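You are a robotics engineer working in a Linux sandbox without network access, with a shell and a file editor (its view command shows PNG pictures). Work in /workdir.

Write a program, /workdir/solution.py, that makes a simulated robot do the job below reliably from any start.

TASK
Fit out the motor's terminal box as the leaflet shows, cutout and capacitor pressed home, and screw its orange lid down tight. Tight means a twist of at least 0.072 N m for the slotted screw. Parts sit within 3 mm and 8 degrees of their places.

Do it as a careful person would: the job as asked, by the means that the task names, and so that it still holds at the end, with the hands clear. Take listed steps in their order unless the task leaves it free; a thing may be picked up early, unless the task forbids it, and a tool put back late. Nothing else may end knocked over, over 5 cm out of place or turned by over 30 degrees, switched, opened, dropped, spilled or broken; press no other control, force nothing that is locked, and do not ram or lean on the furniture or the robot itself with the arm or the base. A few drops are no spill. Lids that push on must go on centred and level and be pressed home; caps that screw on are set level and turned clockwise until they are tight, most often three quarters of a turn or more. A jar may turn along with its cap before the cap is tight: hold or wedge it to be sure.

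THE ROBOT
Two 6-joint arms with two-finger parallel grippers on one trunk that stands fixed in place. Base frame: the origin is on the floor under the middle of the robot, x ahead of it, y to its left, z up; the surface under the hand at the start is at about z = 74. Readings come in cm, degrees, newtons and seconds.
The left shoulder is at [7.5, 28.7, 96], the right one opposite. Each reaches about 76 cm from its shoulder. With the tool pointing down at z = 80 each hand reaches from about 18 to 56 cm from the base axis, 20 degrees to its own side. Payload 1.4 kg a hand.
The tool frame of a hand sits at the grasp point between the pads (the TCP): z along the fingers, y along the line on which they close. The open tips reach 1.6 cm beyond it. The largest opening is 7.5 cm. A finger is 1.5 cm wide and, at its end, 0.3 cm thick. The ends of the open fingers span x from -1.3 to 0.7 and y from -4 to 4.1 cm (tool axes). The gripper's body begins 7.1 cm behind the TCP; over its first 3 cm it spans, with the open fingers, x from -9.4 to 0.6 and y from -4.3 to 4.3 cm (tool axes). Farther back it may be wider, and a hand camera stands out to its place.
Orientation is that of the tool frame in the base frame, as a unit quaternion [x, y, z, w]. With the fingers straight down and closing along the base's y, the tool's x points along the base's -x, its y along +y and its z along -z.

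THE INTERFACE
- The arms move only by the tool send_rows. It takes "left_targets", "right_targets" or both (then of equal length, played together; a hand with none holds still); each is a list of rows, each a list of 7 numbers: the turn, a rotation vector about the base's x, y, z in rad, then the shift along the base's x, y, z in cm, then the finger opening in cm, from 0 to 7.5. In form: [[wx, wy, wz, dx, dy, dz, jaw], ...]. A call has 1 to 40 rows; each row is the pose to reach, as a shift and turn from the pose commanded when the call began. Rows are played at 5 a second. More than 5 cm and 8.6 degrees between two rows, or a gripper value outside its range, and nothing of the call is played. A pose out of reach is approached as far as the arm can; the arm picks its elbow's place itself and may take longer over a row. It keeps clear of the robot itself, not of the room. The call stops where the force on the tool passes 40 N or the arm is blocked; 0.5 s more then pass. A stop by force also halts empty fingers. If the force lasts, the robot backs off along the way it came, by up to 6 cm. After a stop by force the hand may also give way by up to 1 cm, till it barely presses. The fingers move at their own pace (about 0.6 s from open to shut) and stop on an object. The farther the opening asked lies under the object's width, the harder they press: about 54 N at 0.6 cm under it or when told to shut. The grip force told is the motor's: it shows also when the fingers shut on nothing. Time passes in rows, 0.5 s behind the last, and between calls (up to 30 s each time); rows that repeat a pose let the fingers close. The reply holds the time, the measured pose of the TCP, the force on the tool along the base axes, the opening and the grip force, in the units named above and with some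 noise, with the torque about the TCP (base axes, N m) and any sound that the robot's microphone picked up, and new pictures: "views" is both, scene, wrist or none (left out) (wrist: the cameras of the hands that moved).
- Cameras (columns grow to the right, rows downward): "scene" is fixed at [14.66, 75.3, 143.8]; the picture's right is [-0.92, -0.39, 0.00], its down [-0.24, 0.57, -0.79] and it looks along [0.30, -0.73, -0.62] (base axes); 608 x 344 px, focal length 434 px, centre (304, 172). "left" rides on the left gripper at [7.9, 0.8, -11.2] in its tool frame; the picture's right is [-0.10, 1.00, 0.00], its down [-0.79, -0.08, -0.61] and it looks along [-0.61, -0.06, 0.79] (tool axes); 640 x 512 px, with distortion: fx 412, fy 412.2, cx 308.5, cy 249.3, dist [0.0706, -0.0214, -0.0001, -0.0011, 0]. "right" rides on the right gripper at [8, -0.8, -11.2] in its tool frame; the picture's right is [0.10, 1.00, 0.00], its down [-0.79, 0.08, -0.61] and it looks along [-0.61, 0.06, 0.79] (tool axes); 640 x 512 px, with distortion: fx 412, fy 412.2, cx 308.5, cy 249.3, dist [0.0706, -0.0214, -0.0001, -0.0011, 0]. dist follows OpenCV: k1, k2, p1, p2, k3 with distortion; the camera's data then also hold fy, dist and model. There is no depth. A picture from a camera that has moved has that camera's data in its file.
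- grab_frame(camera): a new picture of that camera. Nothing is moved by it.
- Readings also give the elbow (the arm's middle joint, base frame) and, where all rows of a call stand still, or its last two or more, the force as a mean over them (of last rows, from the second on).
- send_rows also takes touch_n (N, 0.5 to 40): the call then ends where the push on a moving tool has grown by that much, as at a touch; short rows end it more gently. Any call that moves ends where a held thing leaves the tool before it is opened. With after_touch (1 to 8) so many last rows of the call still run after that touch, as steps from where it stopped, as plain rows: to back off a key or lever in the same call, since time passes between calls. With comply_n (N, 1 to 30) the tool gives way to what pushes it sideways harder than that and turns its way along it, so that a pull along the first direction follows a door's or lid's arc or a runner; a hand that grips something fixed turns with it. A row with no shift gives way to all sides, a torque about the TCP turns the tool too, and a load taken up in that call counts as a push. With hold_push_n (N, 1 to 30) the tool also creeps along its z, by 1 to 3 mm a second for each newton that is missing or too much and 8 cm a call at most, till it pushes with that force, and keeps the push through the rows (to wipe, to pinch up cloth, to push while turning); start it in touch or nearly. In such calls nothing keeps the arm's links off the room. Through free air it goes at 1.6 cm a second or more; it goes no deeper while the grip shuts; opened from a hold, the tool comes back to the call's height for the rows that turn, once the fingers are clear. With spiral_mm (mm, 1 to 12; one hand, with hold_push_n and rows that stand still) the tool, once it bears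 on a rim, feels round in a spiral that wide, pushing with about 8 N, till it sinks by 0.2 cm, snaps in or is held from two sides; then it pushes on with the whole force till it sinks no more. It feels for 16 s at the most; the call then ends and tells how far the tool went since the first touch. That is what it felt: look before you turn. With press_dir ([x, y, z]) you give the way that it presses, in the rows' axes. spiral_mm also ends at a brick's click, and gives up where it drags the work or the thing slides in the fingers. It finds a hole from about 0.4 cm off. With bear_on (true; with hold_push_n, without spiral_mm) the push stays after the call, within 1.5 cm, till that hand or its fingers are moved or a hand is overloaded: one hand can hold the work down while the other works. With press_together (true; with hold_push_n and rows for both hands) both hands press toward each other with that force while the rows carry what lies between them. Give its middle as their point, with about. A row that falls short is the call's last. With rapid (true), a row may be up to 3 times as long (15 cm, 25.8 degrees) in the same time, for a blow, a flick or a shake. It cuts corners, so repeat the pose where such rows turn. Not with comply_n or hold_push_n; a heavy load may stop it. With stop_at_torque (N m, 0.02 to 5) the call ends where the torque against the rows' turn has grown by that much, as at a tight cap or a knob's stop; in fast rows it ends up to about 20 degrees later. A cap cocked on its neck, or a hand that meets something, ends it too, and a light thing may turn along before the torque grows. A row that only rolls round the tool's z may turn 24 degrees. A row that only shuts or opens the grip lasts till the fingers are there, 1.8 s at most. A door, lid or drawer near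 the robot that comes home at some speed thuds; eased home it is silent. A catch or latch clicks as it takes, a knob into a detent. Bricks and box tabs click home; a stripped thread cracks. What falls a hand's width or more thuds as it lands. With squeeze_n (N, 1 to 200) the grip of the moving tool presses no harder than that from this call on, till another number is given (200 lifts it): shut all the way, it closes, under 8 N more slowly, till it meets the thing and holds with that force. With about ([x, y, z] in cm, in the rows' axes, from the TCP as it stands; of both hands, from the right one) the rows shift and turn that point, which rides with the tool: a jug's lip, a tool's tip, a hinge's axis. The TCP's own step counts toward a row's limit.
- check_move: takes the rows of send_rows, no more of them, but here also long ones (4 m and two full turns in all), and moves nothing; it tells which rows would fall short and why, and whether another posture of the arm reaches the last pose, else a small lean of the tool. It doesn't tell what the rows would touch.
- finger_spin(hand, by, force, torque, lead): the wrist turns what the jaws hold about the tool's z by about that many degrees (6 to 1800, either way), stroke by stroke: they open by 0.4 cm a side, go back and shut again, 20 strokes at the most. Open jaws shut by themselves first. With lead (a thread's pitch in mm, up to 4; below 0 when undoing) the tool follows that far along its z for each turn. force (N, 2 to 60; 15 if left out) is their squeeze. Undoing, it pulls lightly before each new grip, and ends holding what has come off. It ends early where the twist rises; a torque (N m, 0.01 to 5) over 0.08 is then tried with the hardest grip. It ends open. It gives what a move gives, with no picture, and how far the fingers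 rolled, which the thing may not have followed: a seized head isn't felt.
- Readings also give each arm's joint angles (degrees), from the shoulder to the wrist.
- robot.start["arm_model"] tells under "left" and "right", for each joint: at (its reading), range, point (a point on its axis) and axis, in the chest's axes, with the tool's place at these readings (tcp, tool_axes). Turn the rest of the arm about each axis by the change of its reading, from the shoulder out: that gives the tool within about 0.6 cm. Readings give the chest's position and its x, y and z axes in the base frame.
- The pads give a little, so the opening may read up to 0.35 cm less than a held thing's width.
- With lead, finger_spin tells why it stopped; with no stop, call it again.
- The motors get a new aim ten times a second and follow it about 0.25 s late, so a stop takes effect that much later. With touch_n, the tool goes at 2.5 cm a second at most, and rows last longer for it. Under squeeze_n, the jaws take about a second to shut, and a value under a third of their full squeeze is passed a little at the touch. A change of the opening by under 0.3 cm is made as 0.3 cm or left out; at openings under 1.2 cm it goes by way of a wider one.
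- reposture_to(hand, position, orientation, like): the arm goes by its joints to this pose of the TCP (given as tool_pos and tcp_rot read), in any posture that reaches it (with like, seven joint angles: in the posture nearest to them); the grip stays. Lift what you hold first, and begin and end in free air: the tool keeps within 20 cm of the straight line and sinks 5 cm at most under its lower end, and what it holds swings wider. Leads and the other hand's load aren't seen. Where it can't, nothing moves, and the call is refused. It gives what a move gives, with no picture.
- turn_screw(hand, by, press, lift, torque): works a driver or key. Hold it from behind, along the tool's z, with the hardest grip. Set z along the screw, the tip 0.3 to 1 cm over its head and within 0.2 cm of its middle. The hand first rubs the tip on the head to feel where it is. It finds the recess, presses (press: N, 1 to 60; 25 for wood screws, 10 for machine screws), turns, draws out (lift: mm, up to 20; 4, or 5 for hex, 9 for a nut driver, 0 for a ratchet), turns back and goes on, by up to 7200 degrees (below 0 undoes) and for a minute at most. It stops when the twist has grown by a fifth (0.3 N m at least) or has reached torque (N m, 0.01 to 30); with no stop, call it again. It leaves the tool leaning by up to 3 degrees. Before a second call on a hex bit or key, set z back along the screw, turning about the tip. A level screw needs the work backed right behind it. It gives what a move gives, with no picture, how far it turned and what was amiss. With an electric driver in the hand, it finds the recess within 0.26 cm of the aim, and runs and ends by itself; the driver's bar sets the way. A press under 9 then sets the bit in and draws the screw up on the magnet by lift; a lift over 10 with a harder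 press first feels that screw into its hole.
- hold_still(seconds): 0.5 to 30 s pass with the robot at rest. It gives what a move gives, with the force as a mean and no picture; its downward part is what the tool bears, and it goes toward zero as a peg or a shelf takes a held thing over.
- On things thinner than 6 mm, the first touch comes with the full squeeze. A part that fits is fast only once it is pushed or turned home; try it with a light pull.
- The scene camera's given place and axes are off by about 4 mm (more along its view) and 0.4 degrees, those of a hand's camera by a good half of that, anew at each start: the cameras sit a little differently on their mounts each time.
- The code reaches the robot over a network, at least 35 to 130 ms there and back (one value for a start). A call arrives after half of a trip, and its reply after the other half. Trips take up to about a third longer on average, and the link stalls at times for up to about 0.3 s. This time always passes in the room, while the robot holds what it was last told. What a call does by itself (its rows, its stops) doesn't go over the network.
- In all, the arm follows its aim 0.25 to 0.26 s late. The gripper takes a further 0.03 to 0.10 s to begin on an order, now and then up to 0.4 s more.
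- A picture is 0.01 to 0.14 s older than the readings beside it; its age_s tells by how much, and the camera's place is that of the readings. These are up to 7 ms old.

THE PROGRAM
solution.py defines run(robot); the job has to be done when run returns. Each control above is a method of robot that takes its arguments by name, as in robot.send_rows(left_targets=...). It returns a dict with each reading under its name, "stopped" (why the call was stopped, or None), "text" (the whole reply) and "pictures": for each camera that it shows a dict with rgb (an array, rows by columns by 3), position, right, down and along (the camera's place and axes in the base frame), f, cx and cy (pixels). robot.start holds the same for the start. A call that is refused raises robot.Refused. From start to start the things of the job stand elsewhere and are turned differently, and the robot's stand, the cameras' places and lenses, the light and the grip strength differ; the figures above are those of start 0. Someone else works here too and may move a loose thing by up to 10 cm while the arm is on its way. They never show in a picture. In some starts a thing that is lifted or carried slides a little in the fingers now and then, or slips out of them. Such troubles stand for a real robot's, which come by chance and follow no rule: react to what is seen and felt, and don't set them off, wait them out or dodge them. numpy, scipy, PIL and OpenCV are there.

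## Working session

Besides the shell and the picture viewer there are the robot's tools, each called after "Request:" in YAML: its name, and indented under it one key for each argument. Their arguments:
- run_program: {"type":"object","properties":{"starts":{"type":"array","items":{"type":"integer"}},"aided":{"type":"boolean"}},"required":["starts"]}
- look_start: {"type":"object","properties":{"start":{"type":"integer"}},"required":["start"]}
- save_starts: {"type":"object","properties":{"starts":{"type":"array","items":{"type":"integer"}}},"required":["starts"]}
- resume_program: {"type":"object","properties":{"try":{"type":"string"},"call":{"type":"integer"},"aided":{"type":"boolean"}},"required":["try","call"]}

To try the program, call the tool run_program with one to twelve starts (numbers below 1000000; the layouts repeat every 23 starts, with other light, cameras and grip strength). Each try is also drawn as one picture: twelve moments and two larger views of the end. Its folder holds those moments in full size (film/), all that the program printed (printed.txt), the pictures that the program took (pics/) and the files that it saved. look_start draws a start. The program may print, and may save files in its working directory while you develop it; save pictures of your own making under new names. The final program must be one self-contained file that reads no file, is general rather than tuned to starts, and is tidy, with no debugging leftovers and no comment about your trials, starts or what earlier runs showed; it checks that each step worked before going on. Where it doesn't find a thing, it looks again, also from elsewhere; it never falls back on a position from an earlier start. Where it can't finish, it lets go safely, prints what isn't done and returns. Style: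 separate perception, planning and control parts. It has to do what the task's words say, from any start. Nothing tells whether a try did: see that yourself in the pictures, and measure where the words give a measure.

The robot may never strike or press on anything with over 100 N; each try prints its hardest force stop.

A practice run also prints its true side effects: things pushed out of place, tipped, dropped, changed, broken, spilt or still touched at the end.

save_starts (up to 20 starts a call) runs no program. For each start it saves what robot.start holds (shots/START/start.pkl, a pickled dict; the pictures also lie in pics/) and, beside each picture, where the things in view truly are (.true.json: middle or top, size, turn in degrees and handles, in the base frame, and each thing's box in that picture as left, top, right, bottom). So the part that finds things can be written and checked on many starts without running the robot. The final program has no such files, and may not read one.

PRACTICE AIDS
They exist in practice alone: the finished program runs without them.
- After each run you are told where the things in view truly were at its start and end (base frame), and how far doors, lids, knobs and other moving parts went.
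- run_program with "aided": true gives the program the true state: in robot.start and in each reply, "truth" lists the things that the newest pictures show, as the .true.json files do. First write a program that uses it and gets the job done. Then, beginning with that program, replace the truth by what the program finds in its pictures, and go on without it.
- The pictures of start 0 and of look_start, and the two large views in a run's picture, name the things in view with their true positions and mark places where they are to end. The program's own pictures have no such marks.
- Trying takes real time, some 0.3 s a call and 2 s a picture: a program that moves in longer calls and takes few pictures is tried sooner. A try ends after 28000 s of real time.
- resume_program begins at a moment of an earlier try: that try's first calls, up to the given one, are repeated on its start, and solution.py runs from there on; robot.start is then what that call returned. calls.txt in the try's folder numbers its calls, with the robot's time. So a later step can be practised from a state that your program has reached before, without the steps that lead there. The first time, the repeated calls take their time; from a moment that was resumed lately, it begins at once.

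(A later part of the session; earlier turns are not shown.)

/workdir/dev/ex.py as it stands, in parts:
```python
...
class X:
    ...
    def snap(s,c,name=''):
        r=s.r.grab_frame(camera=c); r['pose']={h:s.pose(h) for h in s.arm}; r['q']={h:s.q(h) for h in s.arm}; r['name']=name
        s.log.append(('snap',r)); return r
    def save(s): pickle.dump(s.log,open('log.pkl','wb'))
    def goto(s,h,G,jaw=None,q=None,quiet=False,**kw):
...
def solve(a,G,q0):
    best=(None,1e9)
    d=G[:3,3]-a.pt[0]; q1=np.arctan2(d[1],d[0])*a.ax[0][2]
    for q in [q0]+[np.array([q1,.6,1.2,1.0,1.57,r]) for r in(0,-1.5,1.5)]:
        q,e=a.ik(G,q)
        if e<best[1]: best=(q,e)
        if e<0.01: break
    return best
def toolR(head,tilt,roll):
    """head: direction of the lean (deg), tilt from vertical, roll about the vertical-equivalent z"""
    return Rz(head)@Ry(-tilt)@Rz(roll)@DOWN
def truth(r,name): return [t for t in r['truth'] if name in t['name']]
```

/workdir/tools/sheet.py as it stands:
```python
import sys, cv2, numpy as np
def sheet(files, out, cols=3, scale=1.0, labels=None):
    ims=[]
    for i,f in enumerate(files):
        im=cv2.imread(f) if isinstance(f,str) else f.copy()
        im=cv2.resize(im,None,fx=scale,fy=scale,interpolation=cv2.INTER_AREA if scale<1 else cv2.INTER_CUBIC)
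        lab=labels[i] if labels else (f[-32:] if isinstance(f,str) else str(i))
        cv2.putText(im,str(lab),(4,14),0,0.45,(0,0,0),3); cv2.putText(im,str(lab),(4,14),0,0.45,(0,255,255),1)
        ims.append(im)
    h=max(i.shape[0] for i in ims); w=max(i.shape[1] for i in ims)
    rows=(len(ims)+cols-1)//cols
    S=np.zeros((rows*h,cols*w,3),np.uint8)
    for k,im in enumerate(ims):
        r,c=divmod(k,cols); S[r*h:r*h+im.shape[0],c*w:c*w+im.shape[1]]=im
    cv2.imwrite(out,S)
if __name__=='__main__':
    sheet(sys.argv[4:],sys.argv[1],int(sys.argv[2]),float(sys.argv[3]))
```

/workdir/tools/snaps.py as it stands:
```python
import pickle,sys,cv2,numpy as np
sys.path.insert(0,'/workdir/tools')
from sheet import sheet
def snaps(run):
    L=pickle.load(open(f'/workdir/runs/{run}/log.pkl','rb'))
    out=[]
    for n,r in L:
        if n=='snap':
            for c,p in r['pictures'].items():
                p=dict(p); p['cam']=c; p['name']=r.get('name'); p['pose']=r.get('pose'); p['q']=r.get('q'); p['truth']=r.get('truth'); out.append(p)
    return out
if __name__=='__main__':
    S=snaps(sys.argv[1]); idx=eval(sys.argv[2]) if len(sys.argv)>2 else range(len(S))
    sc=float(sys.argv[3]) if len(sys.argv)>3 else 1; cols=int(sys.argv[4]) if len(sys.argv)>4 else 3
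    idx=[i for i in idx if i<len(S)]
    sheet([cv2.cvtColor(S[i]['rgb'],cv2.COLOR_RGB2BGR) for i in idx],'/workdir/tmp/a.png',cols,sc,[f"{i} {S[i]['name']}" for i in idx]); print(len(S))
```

View /workdir/tmp/a.png

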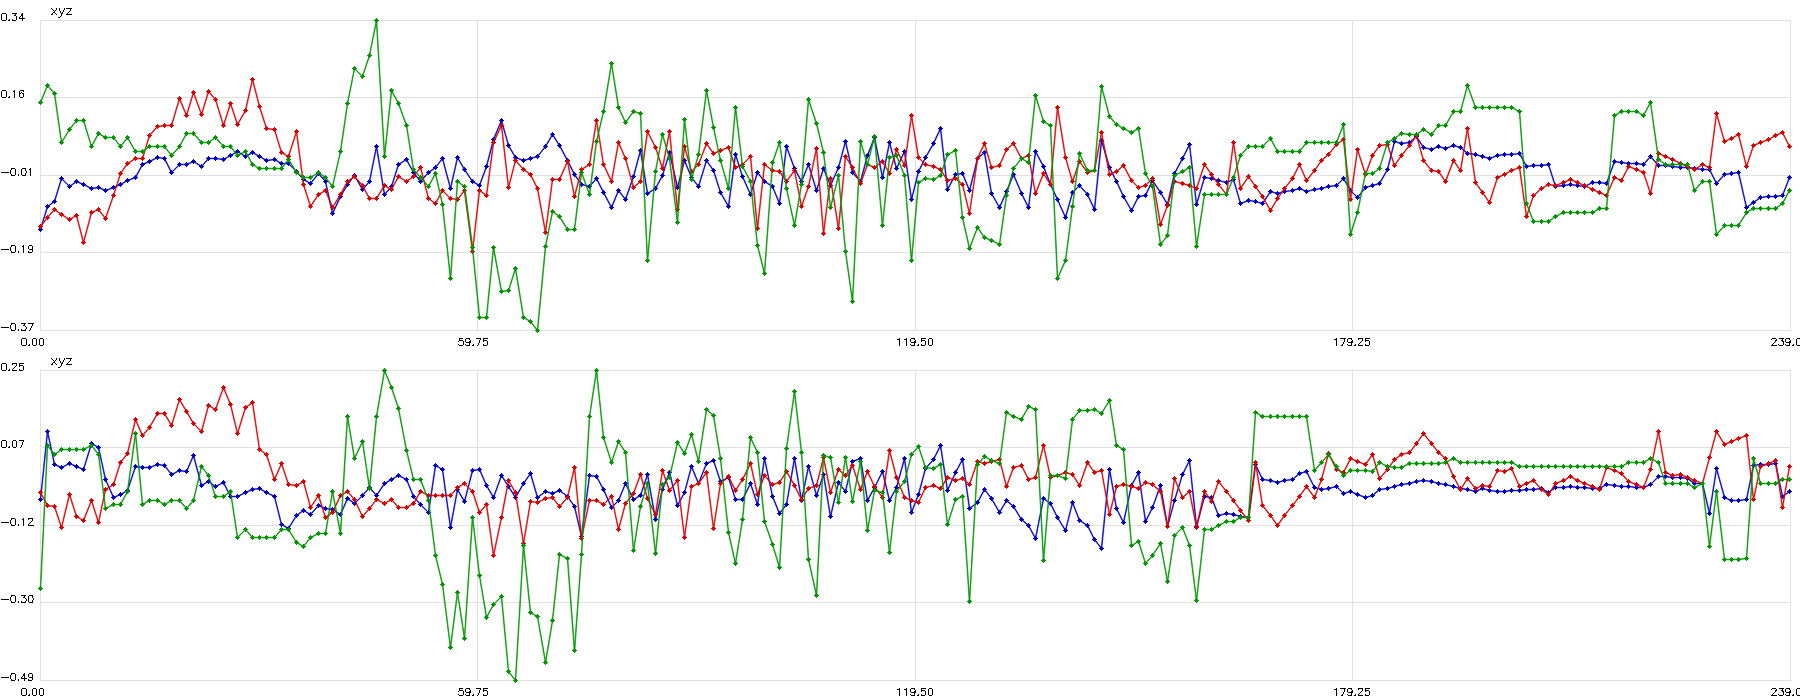

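```bash
cd /workdir; cat > solution.py <<'E'
import sys,os
sys.path.insert(0,'/workdir/dev')
def run(robot):
    from ex import X,T,Ry,Rz,Rx,DOWN,np,toolR,solve,truth,note,lg,inv
    import akin,pickle,time
    x=X(robot); t0=time.time()
    m=truth(robot.start,'motor')[0]; c=np.array(m['centre']); c[2]=88.6; yaw=m['yaw']+90
    rng=np.random.default_rng(1)
    for h in ('left','right'):
        home=x.cmd[h].copy(); b=akin.BASE[h]
        d=c-b; hd=np.degrees(np.arctan2(d[1],d[0]))
        if np.hypot(*d[:2])>65: continue
        o='right' if h=='left' else 'left'
        x.goto(o,T(toolR(0,10,0),[28,-38 if o=='right' else 38,103]),quiet=True)
        n=0
        lim=np.radians([[-140,-80,10,-85,-85,-115],[140,110,170,86,85,115]])
        for k in range(20000):
            R=Rz(hd+rng.uniform(-60,60))@Ry(-rng.uniform(-5,55))@Rz(rng.uniform(-110,110))@DOWN
            cam=T(R)@T(np.array([[-.097,-.787,-.61],[.995,-.078,-.06],[0,-.612,.79]]),[7.9,.8,-11.2])
            dist=rng.uniform(19,34); ray=np.array([rng.uniform(-.1,.1),rng.uniform(-.35,-.1),1]); ray/=np.linalg.norm(ray)
            p=c-cam[:3,:3]@ray*dist-cam[:3,3]
            G=T(R,p); q=akin.ik(h,G)
            if np.linalg.norm(akin.fk(h,q)[:3,3]-p)>.01 or (q<lim[0]).any() or (q>lim[1]).any(): continue
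            pts=np.array([[0,0,1.6],[7.9,0,-11.2],[-9.4,6,-7],[-9.4,-6,-7],[0,6,-7],[0,-6,-7]])@R.T+p
            if pts[:,2].min()<94 or (cam[:3,:3]@ray)[2]>-.55: continue
            if pts[:,0].min()<22 and pts[:,2].min()<97: continue
            L=(pts-c)@Rz(yaw)
            if ((np.hypot(L[:,0]-9.5,L[:,1]-24)<9)&(pts[:,2]<100)).any() or L[:,0].max()>20: continue
            if n:
                qa=akin.ik(h,x.cmd[h]); Z=[(np.array([[0,0,1.6],[7.9,0,-11.2],[-9.4,6,-7],[-9.4,-6,-7]])@g[:3,:3].T+g[:3,3])[:,2].min() for g in [akin.fk(h,qa+(q-qa)*t) for t in np.linspace(0,1,9)]]
                if min(Z)<93.5: continue
            if x.goto(h,G,quiet=True): x.snap(h,'box'); n+=1
            if n>=22: break
        x.goto(h,T(toolR(0,10,0),[28,38 if o=='right' else -38,103]),quiet=True)
    x.save()
E
```

```text
(no output)
```

Request:
run_program:
  starts: [2,4,11,13,0]
  aided: true

```text
start 2: the program ran to its end; ended at 60 s after 47 calls; force stops 0; side effects: none; picture: runs/011_start2/film.png
truly, at the start (base frame, cm): terminal block middle [21.0, 62.3, 74.7], turned 24.0 degrees; cable grommet middle [11.7, 60.5, 74.9], turned 143.0 degrees; hooded box lid middle [52.4, 33.7, 75.7], turned 117.0 degrees; thermal cutout middle [-6.1, 60.1, 74.9], turned 122.0 degrees; run capacitor middle [5.4, 62.4, 75.5], turned -120.0 degrees; slotted screw middle [27.1, 24.7, 74.4], turned -153.0 degrees; open pump motor middle [29.3, 49.2, 81.3], turned -45.0 degrees; flat screwdriver middle [18.9, 72.9, 85.3], turned -41.0 degrees; red wound pole middle [63.0, 0.8, 76.8], turned 45.0 degrees; yellow wound pole middle [58.1, 5.8, 76.8], turned 45.0 degrees; leaflet middle [51.3, 69.9, 87.3], turned -34.0 degrees; blue wound pole middle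 [53.1, 10.7, 76.8], turned 45.0 degrees
truly, at the end (base frame, cm): hooded box lid middle [52.4, 33.7, 75.7], turned 117.0 degrees; slotted screw middle [48.1, 20.6, 74.4], turned -142.0 degrees; slotted screw middle [27.1, 24.7, 74.4], turned -153.0 degrees; open pump motor middle [29.3, 49.2, 81.3], turned -45.0 degrees; flat screwdriver middle [18.9, 72.9, 85.3], turned -41.0 degrees; cross screwdriver middle [65.9, 22.7, 84.8], turned -62.0 degrees; leaflet middle [51.3, 69.9, 87.3], turned -34.0 degrees

start 4: the program ran to its end; ended at 139 s after 99 calls; force stops 0; side effects: none; picture: runs/011_start4/film.png
truly, at the start (base frame, cm): terminal block middle [35.9, 6.1, 74.7], turned 180.0 degrees; cable grommet middle [33.9, -13.7, 74.9], turned -34.0 degrees; hooded box lid middle [53.6, -30.8, 75.7], turned -82.0 degrees; thermal cutout middle [61.4, 31.4, 74.9], turned 158.0 degrees; run capacitor middle [31.1, 30.4, 75.5], turned -16.0 degrees; slotted screw middle [33.1, -4.5, 74.3], turned -113.0 degrees; slotted screw middle [38.9, -8.4, 74.3], turned -95.0 degrees; slotted screw middle [33.6, -25.1, 74.4], turned 21.0 degrees; slotted screw middle [39.9, -4.0, 74.4], turned 22.0 degrees; open pump motor middle [50.5, -0.9, 81.3], turned -90.0 degrees; flat screwdriver middle [60.0, 23.2, 85.3], turned -86.0 degrees
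truly, at the end (base frame, cm): terminal block middle [35.9, 6.1, 74.7], turned 180.0 degrees; cable grommet middle [33.9, -13.7, 74.9], turned -34.0 degrees; hooded box lid middle [53.6, -30.8, 75.7], turned -82.0 degrees; slotted screw middle [38.9, -8.4, 74.3], turned -95.0 degrees; slotted screw middle [33.6, -25.1, 74.4], turned 21.0 degrees; slotted screw middle [39.9, -4.0, 74.4], turned 22.0 degrees; blue wound pole middle [40.1, -45.0, 76.8], turned 0.0 degrees; yellow wound pole middle [40.1, -52.0, 76.8], turned 0.0 degrees; blue wound pole middle [47.1, -45.0, 76.8], turned 0.0 degrees; cross screwdriver middle [57.7, -45.5, 84.8], turned -107.0 degrees; yellow wound pole middle [47.1, -52.0, 76.8], turned 0.0 degrees; red wound pole middle [40.1, -59.0, 76.8], turned 0.0 degrees; flat screwdriver middle [60.0, 23.2, 85.3], turned -86.0 degrees; red wound pole middle [47.1, -59.0, 76.8], turned 0.0 degrees; insulating disc middle [57.5, -55.0, 74.9], turned -90.0 degrees

start 11: the program ran to its end; ended at 64 s after 47 calls; force stops 0; side effects: none; picture: runs/011_start11/film.png
truly, at the start (base frame, cm): terminal block middle [29.9, -23.6, 74.7], turned -5.0 degrees; cable grommet middle [17.5, -27.0, 74.9], turned -173.0 degrees; hooded box lid middle [32.4, -48.5, 75.7], turned 57.0 degrees; thermal cutout middle [53.6, 0.1, 74.9], turned -57.0 degrees; run capacitor middle [54.2, -8.4, 75.5], turned 170.0 degrees; slotted screw middle [34.7, -10.8, 74.3], turned 75.0 degrees; open pump motor middle [42.1, -29.3, 81.3], turned -135.0 degrees; cross screwdriver middle [15.7, -65.9, 84.8], turned -152.0 degrees; leaflet middle [57.2, -54.4, 87.3], turned -127.0 degrees
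truly, at the end (base frame, cm): terminal block middle [29.9, -23.6, 74.7], turned -5.0 degrees; cable grommet middle [17.5, -27.0, 74.9], turned -173.0 degrees; hooded box lid middle [32.4, -48.5, 75.7], turned 57.0 degrees; thermal cutout middle [53.6, 0.1, 74.9], turned -57.0 degrees; run capacitor middle [54.2, -8.4, 75.5], turned 170.0 degrees; slotted screw middle [48.3, -41.5, 74.4], turned -111.0 degrees; slotted screw middle [34.7, -10.8, 74.3], turned 75.0 degrees; open pump motor middle [42.1, -29.3, 81.3], turned -135.0 degrees; cross screwdriver middle [15.7, -65.9, 84.8], turned -152.0 degrees; leaflet middle [57.2, -54.4, 87.3], turned -127.0 degrees; yellow wound pole middle [3.6, -63.0, 76.8], turned -45.0 degrees

start 13: the program ran to its end; ended at 139 s after 99 calls; force stops 0; side effects: none; picture: runs/011_start13/film.png
truly, at the start (base frame, cm): terminal block middle [60.3, 14.1, 74.7], turned -160.0 degrees; cable grommet middle [30.5, 30.4, 74.9], turned 29.0 degrees; hooded box lid middle [54.1, -28.2, 75.7], turned 4.0 degrees; thermal cutout middle [40.6, 1.2, 74.9], turned -88.0 degrees; run capacitor middle [50.4, 22.9, 75.5], turned -164.0 degrees; slotted screw middle [61.9, -18.5, 74.4], turned -46.0 degrees; slotted screw middle [36.7, -17.9, 74.3], turned 152.0 degrees; slotted screw middle [35.7, 4.5, 74.4], turned -69.0 degrees; slotted screw middle [35.4, -2.0, 74.3], turned -178.0 degrees; open pump motor middle [50.5, -0.9, 81.3], turned -90.0 degrees; flat screwdriver middle [60.0, 23.2, 85.3], turned -86.0 degrees
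truly, at the end (base frame, cm): terminal block middle [60.3, 14.1, 74.7], turned -160.0 degrees; cable grommet middle [30.5, 30.4, 74.9], turned 29.0 degrees; hooded box lid middle [54.1, -28.2, 75.7], turned 4.0 degrees; thermal cutout middle [40.6, 1.2, 74.9], turned -88.0 degrees; run capacitor middle [50.4, 22.9, 75.5], turned -164.0 degrees; slotted screw middle [36.7, -17.9, 74.3], turned 152.0 degrees; blue wound pole middle [40.1, -45.0, 76.8], turned 0.0 degrees; yellow wound pole middle [40.1, -52.0, 76.8], turned 0.0 degrees; blue wound pole middle [47.1, -45.0, 76.8], turned 0.0 degrees; cross screwdriver middle [57.7, -45.5, 84.8], turned -107.0 degrees; yellow wound pole middle [47.1, -52.0, 76.8], turned 0.0 degrees; red wound pole middle [40.1, -59.0, 76.8], turned 0.0 degrees; flat screwdriver middle [60.0, 23.2, 85.3], turned -86.0 degrees; red wound pole middle [47.1, -59.0, 76.8], turned 0.0 degrees; insulating disc middle [57.5, -55.0, 74.9], turned -90.0 degrees

start 0: the program ran to its end; ended at 124 s after 95 calls; force stops 0; side effects: none; picture: runs/011_start0/film.png
truly, at the start (base frame, cm): terminal block middle [41.1, 12.1, 74.7], turned 88.0 degrees; cable grommet middle [29.9, 19.4, 74.9], turned -162.0 degrees; hooded box lid middle [60.3, -17.2, 75.7], turned 174.0 degrees; thermal cutout middle [40.2, 34.3, 74.8], turned -170.0 degrees; run capacitor middle [31.5, 6.4, 75.5], turned 4.0 degrees; slotted screw middle [30.9, 28.5, 74.4], turned 167.0 degrees; slotted screw middle [38.1, -1.2, 74.4], turned -68.0 degrees; slotted screw middle [32.9, -10.1, 74.3], turned 148.0 degrees; slotted screw middle [37.0, -14.5, 74.3], turned 166.0 degrees; open pump motor middle [50.5, 9.1, 81.3], turned -90.0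 degrees; blue wound pole middle [40.1, -35.0, 76.8], turned 0.0 degrees; blue wound pole middle [47.1, -35.0, 76.8], turned 0.0 degrees; cross screwdriver middle [57.7, -35.5, 84.8], turned -107.0 degrees; yellow wound pole middle [40.1, -42.0, 76.8], turned 0.0 degrees; yellow wound pole middle [47.1, -42.0, 76.8], turned 0.0 degrees; flat screwdriver middle [60.0, 33.2, 85.3], turned -86.0 degrees
truly, at the end (base frame, cm): cable grommet middle [29.9, 19.4, 74.9], turned -162.0 degrees; hooded box lid middle [60.3, -17.2, 75.7], turned 174.0 degrees; thermal cutout middle [40.2, 34.3, 74.8], turned -170.0 degrees; run capacitor middle [31.5, 6.4, 75.5], turned 4.0 degrees; slotted screw middle [30.9, 28.5, 74.4], turned 167.0 degrees; slotted screw middle [32.9, -10.1, 74.3], turned 148.0 degrees; slotted screw middle [37.0, -14.5, 74.3], turned 166.0 degrees; blue wound pole middle [40.1, -35.0, 76.8], turned 0.0 degrees; yellow wound pole middle [40.1, -42.0, 76.8], turned 0.0 degrees; red wound pole middle [40.1, -49.0, 76.8], turned 0.0 degrees; blue wound pole middle [47.1, -35.0, 76.8], turned 0.0 degrees; yellow wound pole middle [47.1, -42.0, 76.8], turned 0.0 degrees; cross screwdriver middle [57.7, -35.5, 84.8], turned -107.0 degrees; red wound pole middle [47.1, -49.0, 76.8], turned 0.0 degrees; flat screwdriver middle [60.0, 33.2, 85.3], turned -86.0 degrees; insulating disc middle [57.5, -45.0, 74.9], turned -90.0 degrees
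```

```bash
mkdir -p /workdir/src; cd /workdir; cat > src/10_geometry.py <<'E'
import cv2
import numpy as np
from scipy.spatial import ConvexHull
from scipy.spatial.transform import Rotation

# ======================================================================================
# Geometry. Lengths are in cm; poses are 4 x 4 matrices.
# ======================================================================================

HANDS = ("left", "right")
DOWN = np.diag([-1.0, 1.0, -1.0])
UP = np.array([0.0, 0.0, 1.0])
TABLE_Z = 74.0


def axis_turn(axis, angle):
    """Rotation matrices about a coordinate axis, for an angle or an array of them (rad)."""
    angle = np.asarray(angle, float)
    out = np.zeros(angle.shape + (3, 3))
    i, j = (axis + 1) % 3, (axis + 2) % 3
    out[..., axis, axis] = 1
    out[..., i, i] = out[..., j, j] = np.cos(angle)
    out[..., j, i] = np.sin(angle)
    out[..., i, j] = -np.sin(angle)
    return out


def rx(degrees):
    return axis_turn(0, np.radians(degrees))


def ry(degrees):
    return axis_turn(1, np.radians(degrees))


def rz(degrees):
    return axis_turn(2, np.radians(degrees))


def exp_rot(vector):
    return cv2.Rodrigues(np.asarray(vector, float))[0]


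def log_rot(matrix):
    return Rotation.from_matrix(matrix).as_rotvec()


def frame(rot=np.eye(3), pos=(0, 0, 0)):
    rot, pos = np.asarray(rot, float), np.asarray(pos, float)
    out = np.zeros(np.broadcast_shapes(rot.shape[:-2], pos.shape[:-1]) + (4, 4))
    out[..., :3, :3] = rot
    out[..., :3, 3] = pos
    out[..., 3, 3] = 1
    return out


def shift(x=0.0, y=0.0, z=0.0):
    return frame(pos=(x, y, z))


def inverse(pose):
    rot = np.swapaxes(pose[..., :3, :3], -1, -2)
    return frame(rot, -(rot @ pose[..., :3, 3:])[..., 0])


def apply(pose, points):
    return np.asarray(points, float) @ np.swapaxes(pose[..., :3, :3], -1, -2) + pose[..., None, :3, 3]


def twist(pose):
    """A pose as six numbers: its rotation vector, then its position."""
    return np.r_[log_rot(pose[:3, :3]), pose[:3, 3]]


def from_twist(values):
    return frame(exp_rot(values[:3]), values[3:6])


def angle_between(pose_a, pose_b):
    cosine = (np.sum(pose_a[..., :3, :3] * pose_b[..., :3, :3], axis=(-1, -2)) - 1) / 2
    return np.degrees(np.arccos(np.clip(cosine, -1, 1)))


def heading(vector):
    return np.degrees(np.arctan2(vector[1], vector[0]))


def wrap(degrees, period=360.0):
    return (degrees + period / 2) % period - period / 2


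def unit(vector):
    return vector / (np.linalg.norm(vector, axis=-1, keepdims=True) + 1e-12)


def nearest_rotation(matrix):
    u, _, vt = np.linalg.svd(matrix)
    return u @ vt


# ======================================================================================
# Kinematics of an arm. Joints: base turn, shoulder, elbow, wrist pitch, wrist yaw, roll.
# ======================================================================================

ARM_BASE = {"left": np.array([6.0, 30.0, 96.0]), "right": np.array([6.0, -30.0, 96.0])}
SHOULDER_OUT, UPPER_ARM, WRIST_LINK = 2.0, 26.4, 7.41
FOREARM = np.array([-6.0, 0.0, 24.5])
WRIST_TO_TCP = np.array([4.4, 0.0, 16.62])
JOINT_LOW = np.radians([-145.0, -80.0, 20.0, -88.0, -88.0, -118.0])
JOINT_HIGH = np.radians([145.0, 118.0, 175.0, 88.0, 88.0, 118.0])
JOINT_STIFFNESS = np.array([80.0, 80.0, 80.0, 10.0, 10.0, 10.0])


def chain(hand, q):
    """The tool's pose, the joints' axes and a point on each, for one or many postures."""
    q = np.asarray(q, float)
    base = axis_turn(2, q[..., 0])
    shoulder = ARM_BASE[hand] + base[..., :, 0] * SHOULDER_OUT
    elbow = shoulder + (base @ axis_turn(1, q[..., 1]))[..., :, 2] * UPPER_ARM
    pitch_joint = elbow + base @ axis_turn(1, q[..., 1] + q[..., 2]) @ FOREARM
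    pitched = base @ axis_turn(1, q[..., 1] + q[..., 2] + q[..., 3] - np.pi)
    wrist = pitch_joint - pitched[..., :, 2] * WRIST_LINK
    yawed = pitched @ axis_turn(0, q[..., 4])
    rot = yawed @ axis_turn(2, q[..., 5]) @ DOWN
    side = base[..., :, 1]
    axes = np.stack([base[..., :, 2], side, side, side, pitched[..., :, 0], yawed[..., :, 2]], -2)
    points = np.stack([ARM_BASE[hand] + 0 * wrist, shoulder, elbow, pitch_joint, wrist, wrist], -2)
    return frame(rot, wrist + rot @ WRIST_TO_TCP), axes, points


def forward(hand, q):
    return chain(hand, q)[0]


def jacobian(hand, q):
    """Rows: the tool's turn (rad), then the TCP's shift (cm), for each joint."""
    tool, axes, points = chain(hand, q)
    return np.vstack([axes.T, np.cross(axes, tool[:3, 3] - points).T])


def solve_joints(hand, tool):
    """Elbow-up joint angles for one or many tool poses; the elbow is straight where out of reach."""
    rot = tool[..., :3, :3]
    wrist = tool[..., :3, 3] - rot @ WRIST_TO_TCP - ARM_BASE[hand]
    turn = np.arctan2(wrist[..., 1], wrist[..., 0])
    local = axis_turn(2, -turn) @ rot @ DOWN
    pitch = np.arctan2(local[..., 0, 2], local[..., 2, 2])
    out = np.hypot(wrist[..., 0], wrist[..., 1]) - SHOULDER_OUT + WRIST_LINK * np.sin(pitch)
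    up = wrist[..., 2] + WRIST_LINK * np.cos(pitch)
    fore = np.linalg.norm(FOREARM)
    bend = np.arccos(np.clip((out**2 + up**2 - UPPER_ARM**2 - fore**2) / (2 * UPPER_ARM * fore), -1, 1))
    shoulder = np.arctan2(out, up) - np.arctan2(fore * np.sin(bend), UPPER_ARM + fore * np.cos(bend))
    elbow = bend + np.arctan2(-FOREARM[0], FOREARM[2])
    yaw = -np.arcsin(np.clip(local[..., 1, 2], -1, 1))
    roll = np.arctan2(local[..., 1, 0], local[..., 1, 1])
    return np.stack([turn, shoulder, elbow, pitch + np.pi - shoulder - elbow, yaw, roll], -1)


def joint_room(q):
    """Degrees left to the nearest joint limit; negative where the posture is impossible."""
    return np.degrees(np.minimum(q - JOINT_LOW, JOINT_HIGH - q).min(-1))
E
cat > src/20_shapes.py <<'E'


# ======================================================================================
# Shapes of the things, as unions of convex solids with some sharp inner edges.
# ======================================================================================


def cuboid(x0, x1, y0, y1, z0, z1):
    return np.array([(x, y, z) for x in (x0, x1) for y in (y0, y1) for z in (z0, z1)], float)


def rod(axis, centre, *sections, sides=24):
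    """A body of revolution about a coordinate axis; each section is (place along it, radius)."""
    angle = np.arange(sides) * 2 * np.pi / sides
    rings = [np.c_[np.full(sides, at), r * np.cos(angle), r * np.sin(angle)] for at, r in sections]
    return np.roll(np.vstack(rings), axis, axis=1) + centre


def line(a, b, spacing=0.35):
    """Samples of a straight edge; each row is a point and the edge's direction."""
    a, b = np.array(a, float), np.array(b, float)
    count = max(2, int(np.linalg.norm(b - a) / spacing))
    along = (np.arange(count)[:, None] + 0.5) / count
    return np.c_[a + along * (b - a), np.tile(unit(b - a), (count, 1))]


def outline(corners, spacing=0.35):
    return np.vstack([line(a, b, spacing) for a, b in zip(corners, np.roll(corners, -1, 0))])


def rectangle(x, y, z, half_x, half_y, spacing=0.35):
    signs = np.array([(-1, -1, 0), (1, -1, 0), (1, 1, 0), (-1, 1, 0)])
    return outline(signs * (half_x, half_y, 0) + (x, y, z), spacing)


def cuboid_edges(half_x, half_y, z0, z1, spacing=0.2):
    posts = [line((i * half_x, j * half_y, z0), (i * half_x, j * half_y, z1), spacing) for i, j in CORNERS]
    return np.vstack(posts + [rectangle(0, 0, z, half_x, half_y, spacing) for z in (z0, z1)])


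def circle(x, y, z, radius, count=10):
    angle = np.arange(count) * 2 * np.pi / count
    cos, sin = np.cos(angle), np.sin(angle)
    return np.c_[x + radius * cos, y + radius * sin, np.full(count, z), -sin, cos, 0 * cos]


class Shape:
    def __init__(self, solids, edges=(), spacing=0.15):
        self.solids = [np.asarray(s, float) for s in solids]
        self.faces = [np.unique(ConvexHull(s).equations.round(6), axis=0) for s in self.solids]
        self.edges = np.vstack(edges) if len(edges) else np.zeros((0, 6))
        self.points = np.vstack(self.solids)
        self.spacing = spacing

    def hides(self, points, eye, skin=0.03):
        """Which points (own frame) lie inside or behind this shape, seen from the eye."""
        ray = eye - points
        length = np.linalg.norm(ray, axis=1)
        ray = ray / length[:, None]
        hidden = np.zeros(len(points), bool)
        for faces in self.faces:
            slope = ray @ faces[:, :3].T
            reach = -(points @ faces[:, :3].T + faces[:, 3] + skin) / np.where(slope == 0, 1e-12, slope)
            enter = np.where(slope < 0, reach, 0).max(1)
            hidden |= np.maximum(enter, 0) < np.minimum(np.where(slope >= 0, reach, np.inf).min(1), length)
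        return hidden


CORNERS = ((-1, -1), (-1, 1), (1, -1), (1, 1))

# The box's frame: origin in the middle of the rim, y along the motor's shaft towards the fan, z up.
BOX_X, BOX_Y, BOX_WALL, BOX_HEIGHT, BOX_FLOOR = 5.2, 6.4, 0.3, 2.7, -2.1
RIM_Z = TABLE_Z + 14.6
HOLES = np.array([(4.3 * i, 5.5 * j, 0.0) for i, j in CORNERS])
NOTCH_HALF, NOTCH_DEPTH = 0.75, 1.6
SOCKET = np.array([-3.0, -2.7, -1.5])
PEGS = np.array([-3.0, 2.2, BOX_FLOOR])
CLIPS = np.array([0.8, 0.0, -1.9])


def box_shape():
    a, b, wall, low = BOX_X, BOX_Y, BOX_WALL, -BOX_HEIGHT
    solids = [
        cuboid(-a, a, -b, b, low, BOX_FLOOR),
        cuboid(-a, wall - a, -b, b, low, 0),
        cuboid(a - wall, a, -b, b, low, 0),
        cuboid(-a, a, b - wall, b, low, 0),
        cuboid(-a, -NOTCH_HALF, -b, wall - b, low, 0),
        cuboid(NOTCH_HALF, a, -b, wall - b, low, 0),
        cuboid(-a, a, -b, wall - b, low, -NOTCH_DEPTH),
    ]
    edges = [line((-a, b, 0), (a, b, 0)), line((-3.8, b - wall, 0), (3.8, b - wall, 0))]
    edges += [rectangle(*SOCKET, 0.9, 1.1, 0.25)]
    for s in (-1, 1):
        edges += [line((s * a, -b, 0), (s * a, b, 0)), line((s * (a - wall), -5, 0), (s * (a - wall), 5, 0))]
        edges += [line((s * 1.2, -b, 0), (s * a, -b, 0)), line((s * 1.2, wall - b, 0), (s * 3.8, wall - b, 0))]
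        edges += [circle(SOCKET[0], SOCKET[1] + s * 0.5, SOCKET[2], 0.2, 8)]
        for side in (1.0, 1.8):
            edges += [line((CLIPS[0] - 1.2, s * side, CLIPS[2]), (CLIPS[0] + 1.2, s * side, CLIPS[2]))]
    for x, y, _ in HOLES:
        edges += [circle(x, y, -0.05, 0.6, 14), circle(x, y, -0.05, 0.26)]
    return Shape(solids, edges, 0.4)


BOX = box_shape()
E
cat > src/30_vision.py <<'E'


# ======================================================================================
# Perception: pictures, and fitting shapes to them.
# ======================================================================================


class View:
    """A picture with the camera's pose in the base frame and a mask of what the own hand hides."""

    def __init__(self, picture):
        self.rgb = np.ascontiguousarray(picture["rgb"])
        self.image = cv2.GaussianBlur(self.rgb.astype(np.float32), (0, 0), 0.7)
        self.size = np.array(self.rgb.shape[1::-1])
        self.focal = np.array([picture["f"], picture.get("fy", picture["f"])], float)
        self.centre = np.array([picture["cx"], picture["cy"]], float)
        self.dist = np.array(picture.get("dist", np.zeros(5)), float)
        axes = np.array([picture["right"], picture["down"], picture["along"]], float).T
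        self.pose = frame(nearest_rotation(axes), picture["position"])
        self.blind = np.zeros(self.rgb.shape[:2], bool)

    def lens(self, local):
        """Pixels of points given in the camera's frame."""
        xy = np.clip(local[..., :2] / np.maximum(local[..., 2:], 0.5), -1.6, 1.6)
        x, y = xy[..., 0], xy[..., 1]
        k1, k2, p1, p2, k3 = self.dist
        r2 = x * x + y * y
        radial = 1 + r2 * (k1 + r2 * (k2 + r2 * k3))
        bent = [x * radial + 2 * p1 * x * y + p2 * (r2 + 2 * x * x), y * radial + p1 * (r2 + 2 * y * y) + 2 * p2 * x * y]
        return np.stack(bent, -1) * self.focal + self.centre

    def project(self, points, pose=np.eye(4)):
        return self.lens(apply(inverse(self.pose) @ pose, points))

    def rays(self, pixels):
        pixels = np.asarray(pixels, float).reshape(-1, 2)
        local = np.c_[(pixels - self.centre) / self.focal, np.ones(len(pixels))]
        for _ in range(5):
            local[:, :2] += (pixels - self.lens(local)) / self.focal
        return unit(local @ self.pose[:3, :3].T)

    def on_level(self, pixels, z):
        rays = self.rays(pixels)
        return self.pose[:3, 3] + rays * (z - self.pose[2, 3]) / np.minimum(rays[:, 2:], -1e-3)

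    def inside(self, pixels, border=3):
        return np.all((pixels > border) & (pixels < self.size - 1 - border), axis=-1)

    def lookup(self, mask, pixels):
        at = np.clip(np.round(pixels).astype(int), 0, self.size - 1)
        return mask[at[..., 1], at[..., 0]]

    def sees(self, pixels, border=3):
        return self.inside(pixels, border) & ~self.lookup(self.blind, pixels)

    def paint(self, shape, pose, grow=0):
        """The mask that a shape covers."""
        mask = np.zeros(self.rgb.shape[:2], np.uint8)
        for solid in shape.solids:
            hull = cv2.convexHull(self.project(solid, pose).astype(np.float32))
            cv2.fillConvexPoly(mask, np.round(hull * 16).astype(np.int32), 1, shift=4)
        return grown(mask, grow)


def grown(mask, pixels):
    """A mask widened by so many pixels, or narrowed if the number is negative."""
    if pixels == 0:
        return mask > 0
    disc = cv2.getStructuringElement(cv2.MORPH_ELLIPSE, (2 * abs(pixels) + 1,) * 2)
    return (cv2.dilate if pixels > 0 else cv2.erode)(mask.astype(np.uint8), disc) > 0


def sample(image, pixels):
    at = np.asarray(pixels, np.float32)
    return cv2.remap(image, at[..., 0], at[..., 1], cv2.INTER_LINEAR, borderMode=cv2.BORDER_REPLICATE)


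def silhouette(view, shape, pose):
    """Samples of the shape's outer contour, directed so that their normals point outwards."""
    hulls, samples = [], []
    for solid in shape.solids:
        flat = view.project(solid, pose)
        order = cv2.convexHull(flat.astype(np.float32), returnPoints=False).ravel()
        hulls.append(flat[order])
        loop = solid[np.r_[order, order[0]]]
        steps = np.diff(loop, axis=0)
        ends = np.r_[0, np.cumsum(np.linalg.norm(steps, axis=1))]
        at = np.arange(shape.spacing / 2, ends[-1], shape.spacing)
        side = np.searchsorted(ends, at) - 1
        along = unit(steps[side])
        samples.append(np.c_[loop[side] + along * (at - ends[side])[:, None], along])
    samples = np.vstack(samples)
    pixels, normals = pixels_and_normals(view, samples, pose)
    probe = pixels + 1.5 * normals
    free = np.ones(len(samples), bool)
    for hull in hulls:
        steps = np.roll(hull, -1, 0) - hull
        offset = probe[:, None] - hull
        free &= (steps[:, 0] * offset[..., 1] - steps[:, 1] * offset[..., 0]).min(1) < 0
    return samples[free]


def pixels_and_normals(view, samples, pose):
    pixels = view.project(samples[:, :3], pose)
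    along = unit(view.project(samples[:, :3] + 0.01 * samples[:, 3:], pose) - pixels)
    return pixels, along[:, ::-1] * (1, -1)


def find_edges(image, pixels, normals, reach):
    """Offset and strength of the best edge on each normal: any in a colour image, a falling one in a map."""
    steps = np.arange(-reach - 1.5, reach + 1.51, 0.5)
    across = pixels[:, None] + steps[None, :, None] * normals[:, None]
    along = (normals[:, ::-1] * (1, -1))[:, None]
    values = sum(sample(image, across + k * along) for k in (-1, 0, 1)) / 3
    change = values[:, :-2] - values[:, 2:]
    slope = np.linalg.norm(change, axis=2) if image.ndim == 3 else 255 * change
    steps = steps[1:-1]
    peak = (slope[:, 1:-1] >= slope[:, :-2]) & (slope[:, 1:-1] > slope[:, 2:])
    merit = np.where(peak, np.sqrt(np.clip(slope[:, 1:-1], 0, 60)) * np.exp(-((steps[1:-1] / reach) ** 2)), 0)
    best, row = merit.argmax(1) + 1, np.arange(len(pixels))
    before, at, after = slope[row, best - 1], slope[row, best], slope[row, best + 1]
    fine = np.clip(0.5 * (before - after) / np.minimum(before - 2 * at + after, -1e-6), -1, 1)
    return steps[best] + 0.5 * fine, np.where(merit.max(1) > 0, at, 0)


class Fit:
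    """A shape's pose, with what the picture told about it (an information matrix in the shape's axes)."""

    def __init__(self, pose, information=np.zeros((6, 6)), share=0.0, count=0):
        self.pose, self.information, self.share, self.count = pose, information, share, count


def belief(turn, place):
    """An information matrix from uncertainties about three axes (degrees) and along them (cm)."""
    return np.diag(1 / np.r_[np.radians(np.broadcast_to(turn, 3)), np.broadcast_to(place, 3)] ** 2)


def fit_shape(view, shape, pose, prior, reaches, region=None, covered=None, anchor=None):
    """Moves a shape till its edges lie on the picture's, or its contour on that of a region map."""
    anchor = pose if anchor is None else anchor
    image = view.image if region is None else region
    result = Fit(pose)
    for reach in reaches:
        samples = silhouette(view, shape, pose)
        if region is None and len(shape.edges):
            eye = (inverse(pose) @ view.pose)[:3, 3]
            inner = shape.edges[~shape.hides(shape.edges[:, :3], eye)]
            samples = np.vstack([samples, inner])
        pixels, normals = pixels_and_normals(view, samples, pose)
        usable = view.sees(pixels)
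        if covered is not None:
            usable &= ~view.lookup(covered, pixels)
        if usable.sum() < 8:
            return Fit(pose)
        points, pixels, normals = samples[usable, :3], pixels[usable], normals[usable]
        offset, strength = find_edges(image, pixels, normals, reach)
        found, scale = pixels + offset[:, None] * normals, max(0.5, reach / 4)
        for _ in range(4):
            now = view.project(points, pose)
            miss = np.sum((found - now) * normals, 1)
            nudged = [view.project(points, pose @ from_twist(step)) for step in 1e-3 * np.eye(6)]
            slope = np.stack([np.sum((n - now) * normals, 1) for n in nudged], 1) * 1e3
            weight = (strength > 5) * np.minimum(strength / 15, 1) / (1 + (miss / scale) ** 2) / (2 * scale) ** 2
            information = slope.T @ (slope * weight[:, None])
            pull = slope.T @ (weight * miss) - prior @ twist(inverse(anchor) @ pose)
            pose = pose @ from_twist(np.linalg.solve(information + prior, pull))
        good = (strength > 5) & (np.abs(miss) < 2 * scale)
        result = Fit(pose, information, good.mean(), int(good.sum()))
    return result


def redness(view):
    """A soft map of the box's red and the lid's orange."""
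    red, green, blue = np.moveaxis(view.image, 2, 0)
    return np.clip(((red - (green + blue) / 2) / (red + 15) - 0.33) / 0.12, 0, 1)


def best_shift(view, shape, pose, region, reach):
    """The pose moved across the line of sight to where the shape covers the region best."""
    step, pad = 3, reach // 3
    vote = np.where(view.blind, 0, 2 * region - 1).astype(np.float32)[::step, ::step]
    mask = view.paint(shape, pose)[::step, ::step].astype(np.float32)
    score = cv2.matchTemplate(np.pad(vote, pad), mask, cv2.TM_CCORR)
    move = (np.array(cv2.minMaxLoc(score)[3]) - pad) * step
    here = view.project(pose[None, :3, 3])
    before, after = view.rays(np.vstack([here, here + move]))
    return frame(pose[:3, :3], pose[:3, 3] + (after - before) * np.linalg.norm(pose[:3, 3] - view.pose[:3, 3]))
E
cat > dev/lib.py <<'E'
import glob,sys
sys.path[:0]=['/workdir/tools','/workdir/dev']
for _f in sorted(glob.glob('/workdir/src/*.py')): exec(compile(open(_f).read(),_f,'exec'))
np.set_printoptions(precision=2,suppress=True,linewidth=170)
def overlay(view,items,sc=2,crop=None,gamma=1):
    im=cv2.resize((255*(view.rgb[...,::-1]/255.)**gamma).astype(np.uint8),None,fx=sc,fy=sc,interpolation=cv2.INTER_CUBIC)
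    for k,(shape,pose) in enumerate(items):
        s=silhouette(view,shape,pose); eye=(inverse(pose)@view.pose)[:3,3]
        if len(shape.edges): s=np.vstack([s,shape.edges[~shape.hides(shape.edges[:,:3],eye)]])
        for u in (view.project(s[:,:3],pose)+.5)*sc-.5:
            if np.abs(u).max()<1e4: cv2.circle(im,tuple(int(v) for v in (u*16).round()),10,[(0,255,0),(255,255,0),(255,0,255)][k%3],-1,cv2.LINE_AA,4)
    if crop is not None:
        u,v,w,h=crop; u=int(np.clip(u-w//2,0,view.size[0]-w)); v=int(np.clip(v-h//2,0,view.size[1]-h))
        im=im[int(v*sc):int((v+h)*sc),int(u*sc):int((u+w)*sc)]
    return im
E
cat > dev/boxobs.py <<'E'
from lib import *
from snaps import snaps
import pickle,time
m={}
m['left']=np.zeros((512,640),np.uint8)
cv2.fillPoly(m['left'],[np.array([(194,198),(218,198),(222,450),(322,450),(322,390),(425,380),(408,178),(436,178),(500,272),(640,360),(640,512),(0,512),(0,395),(130,274)])],1)
m['right']=np.zeros((512,640),np.uint8)
cv2.fillPoly(m['right'],[np.array([(186,178),(210,178),(190,385),(310,395),(310,450),(405,450),(405,196),(432,196),(500,280),(640,400),(640,512),(0,512),(0,340),(130,245)])],1)
out={}
for s in (2,4,11,13,0):
    S=snaps(f'011_start{s}')
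    mt=[t for p in S for t in p['truth'] if 'motor' in t['name']][0]
    W=frame(rz(mt['yaw']+90),[*mt['centre'][:2],88.6])@shift(0,.9,0); out[s]=dict(W=W,obs=[])
    t0=time.time()
    for p in S:
        v=View(p); v.blind=m[p['cam']]>0; red=redness(v)
        P=best_shift(v,BOX,W,red,70)
        f=fit_shape(v,BOX,P,belief(3,2),(16,10,6,4),red)
        f=fit_shape(v,BOX,f.pose,belief(3,2),(4,3,2,2))
        out[s]['obs'].append((p['cam'],p['pose'][p['cam']],v.pose,f.pose,f.information,f.share,f.count))
    print(s,(time.time()-t0)/len(S),np.array([o[5] for o in out[s]['obs']]))
    for h in HANDS:
        E=np.array([np.r_[np.degrees(log_rot(o[3][:3,:3]@W[:3,:3].T)),o[3][:3,3]-W[:3,3]] for o in out[s]['obs'] if o[0]==h])
        if len(E): print(h,E.mean(0),E.std(0))
pickle.dump(out,open('/workdir/tmp/boxobs.pkl','wb'))
E
cd dev; python3 boxobs.py
```

```text
2 0.08968605778434059 [0.89 0.8  0.77 0.87 0.6  0.83 0.86 0.97 0.98 0.97 0.94 0.98 0.98 0.73 0.96 0.8  0.96 1.   0.96 0.98 0.89 0.53]
left [ 1.33 -0.39  0.72  0.03  1.1   0.33] [1.17 1.31 0.46 0.32 0.24 0.29]
4 0.07873169942335649 [0.84 0.94 0.81 0.96 0.87 0.81 0.86 0.89 0.65 0.92 0.79 0.97 0.88 0.46 0.85 0.77 0.9  0.96 0.91 0.81 0.88 0.84 0.96 0.9  0.79 0.77 0.89 0.84 0.83 0.75 0.85 0.86 0.73
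 0.84 0.84 0.9  0.98 0.95 0.94 0.83 0.78 0.97 0.98 0.83]
left [-3.91 -4.66 -0.11  0.55 -2.    2.41] [1.   1.51 0.69 0.46 0.47 0.56]
right [-0.94 -1.14  2.99  0.03  0.25  0.02] [0.44 0.69 0.35 0.14 0.23 0.12]
11 0.08009686253287575 [0.76 0.97 0.96 0.94 0.94 0.78 0.96 0.96 0.99 0.85 0.92 0.98 0.94 0.93 0.86 0.85 0.92 0.86 0.82 0.83 0.97 0.96]
right [-1.58  0.18 -1.65  0.09 -0.63 -0.14] [0.71 0.94 0.3  0.26 0.21 0.38]
13 0.08235876126722856 [0.77 0.9  0.82 0.97 0.88 0.97 0.85 0.84 0.98 0.87 0.78 0.89 0.84 0.81 0.84 0.77 0.84 0.9  0.86 0.86 0.76 0.8  0.96 0.69 0.8  0.75 0.88 0.88 0.82 0.93 0.7  0.89 0.72
 0.84 0.8  0.84 0.7  0.68 0.63 0.8  0.8  0.97 0.71 0.82]
left [-4.25 -0.25  0.77  0.   -1.2   0.83] [0.2  0.37 0.5  0.28 0.29 0.36]
right [-1.17  0.75  0.6  -0.02 -0.49 -0.37] [0.89 0.67 0.34 0.32 0.29 0.44]
0 0.07974117452448065 [0.85 0.86 0.98 0.78 0.85 0.98 0.99 0.95 0.88 0.99 0.8  0.77 0.87 0.9  0.93 0.81 0.9  0.71 0.82 0.97 0.8  0.93 0.79 0.92 0.87 0.81 0.87 0.64 0.96 0.75 0.97 0.78 0.76
 0.92 0.92 0.89 0.79 0.84 0.8  0.97 0.89 0.98 0.79 0.7 ]
left [-2.07  0.47 -1.5   0.04 -0.58  0.19] [0.76 0.85 0.49 0.14 0.22 0.32]
right [ 1.05  0.13 -1.49  0.05 -0.11  0.54] [0.42 0.37 0.17 0.14 0.22 0.13]
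```

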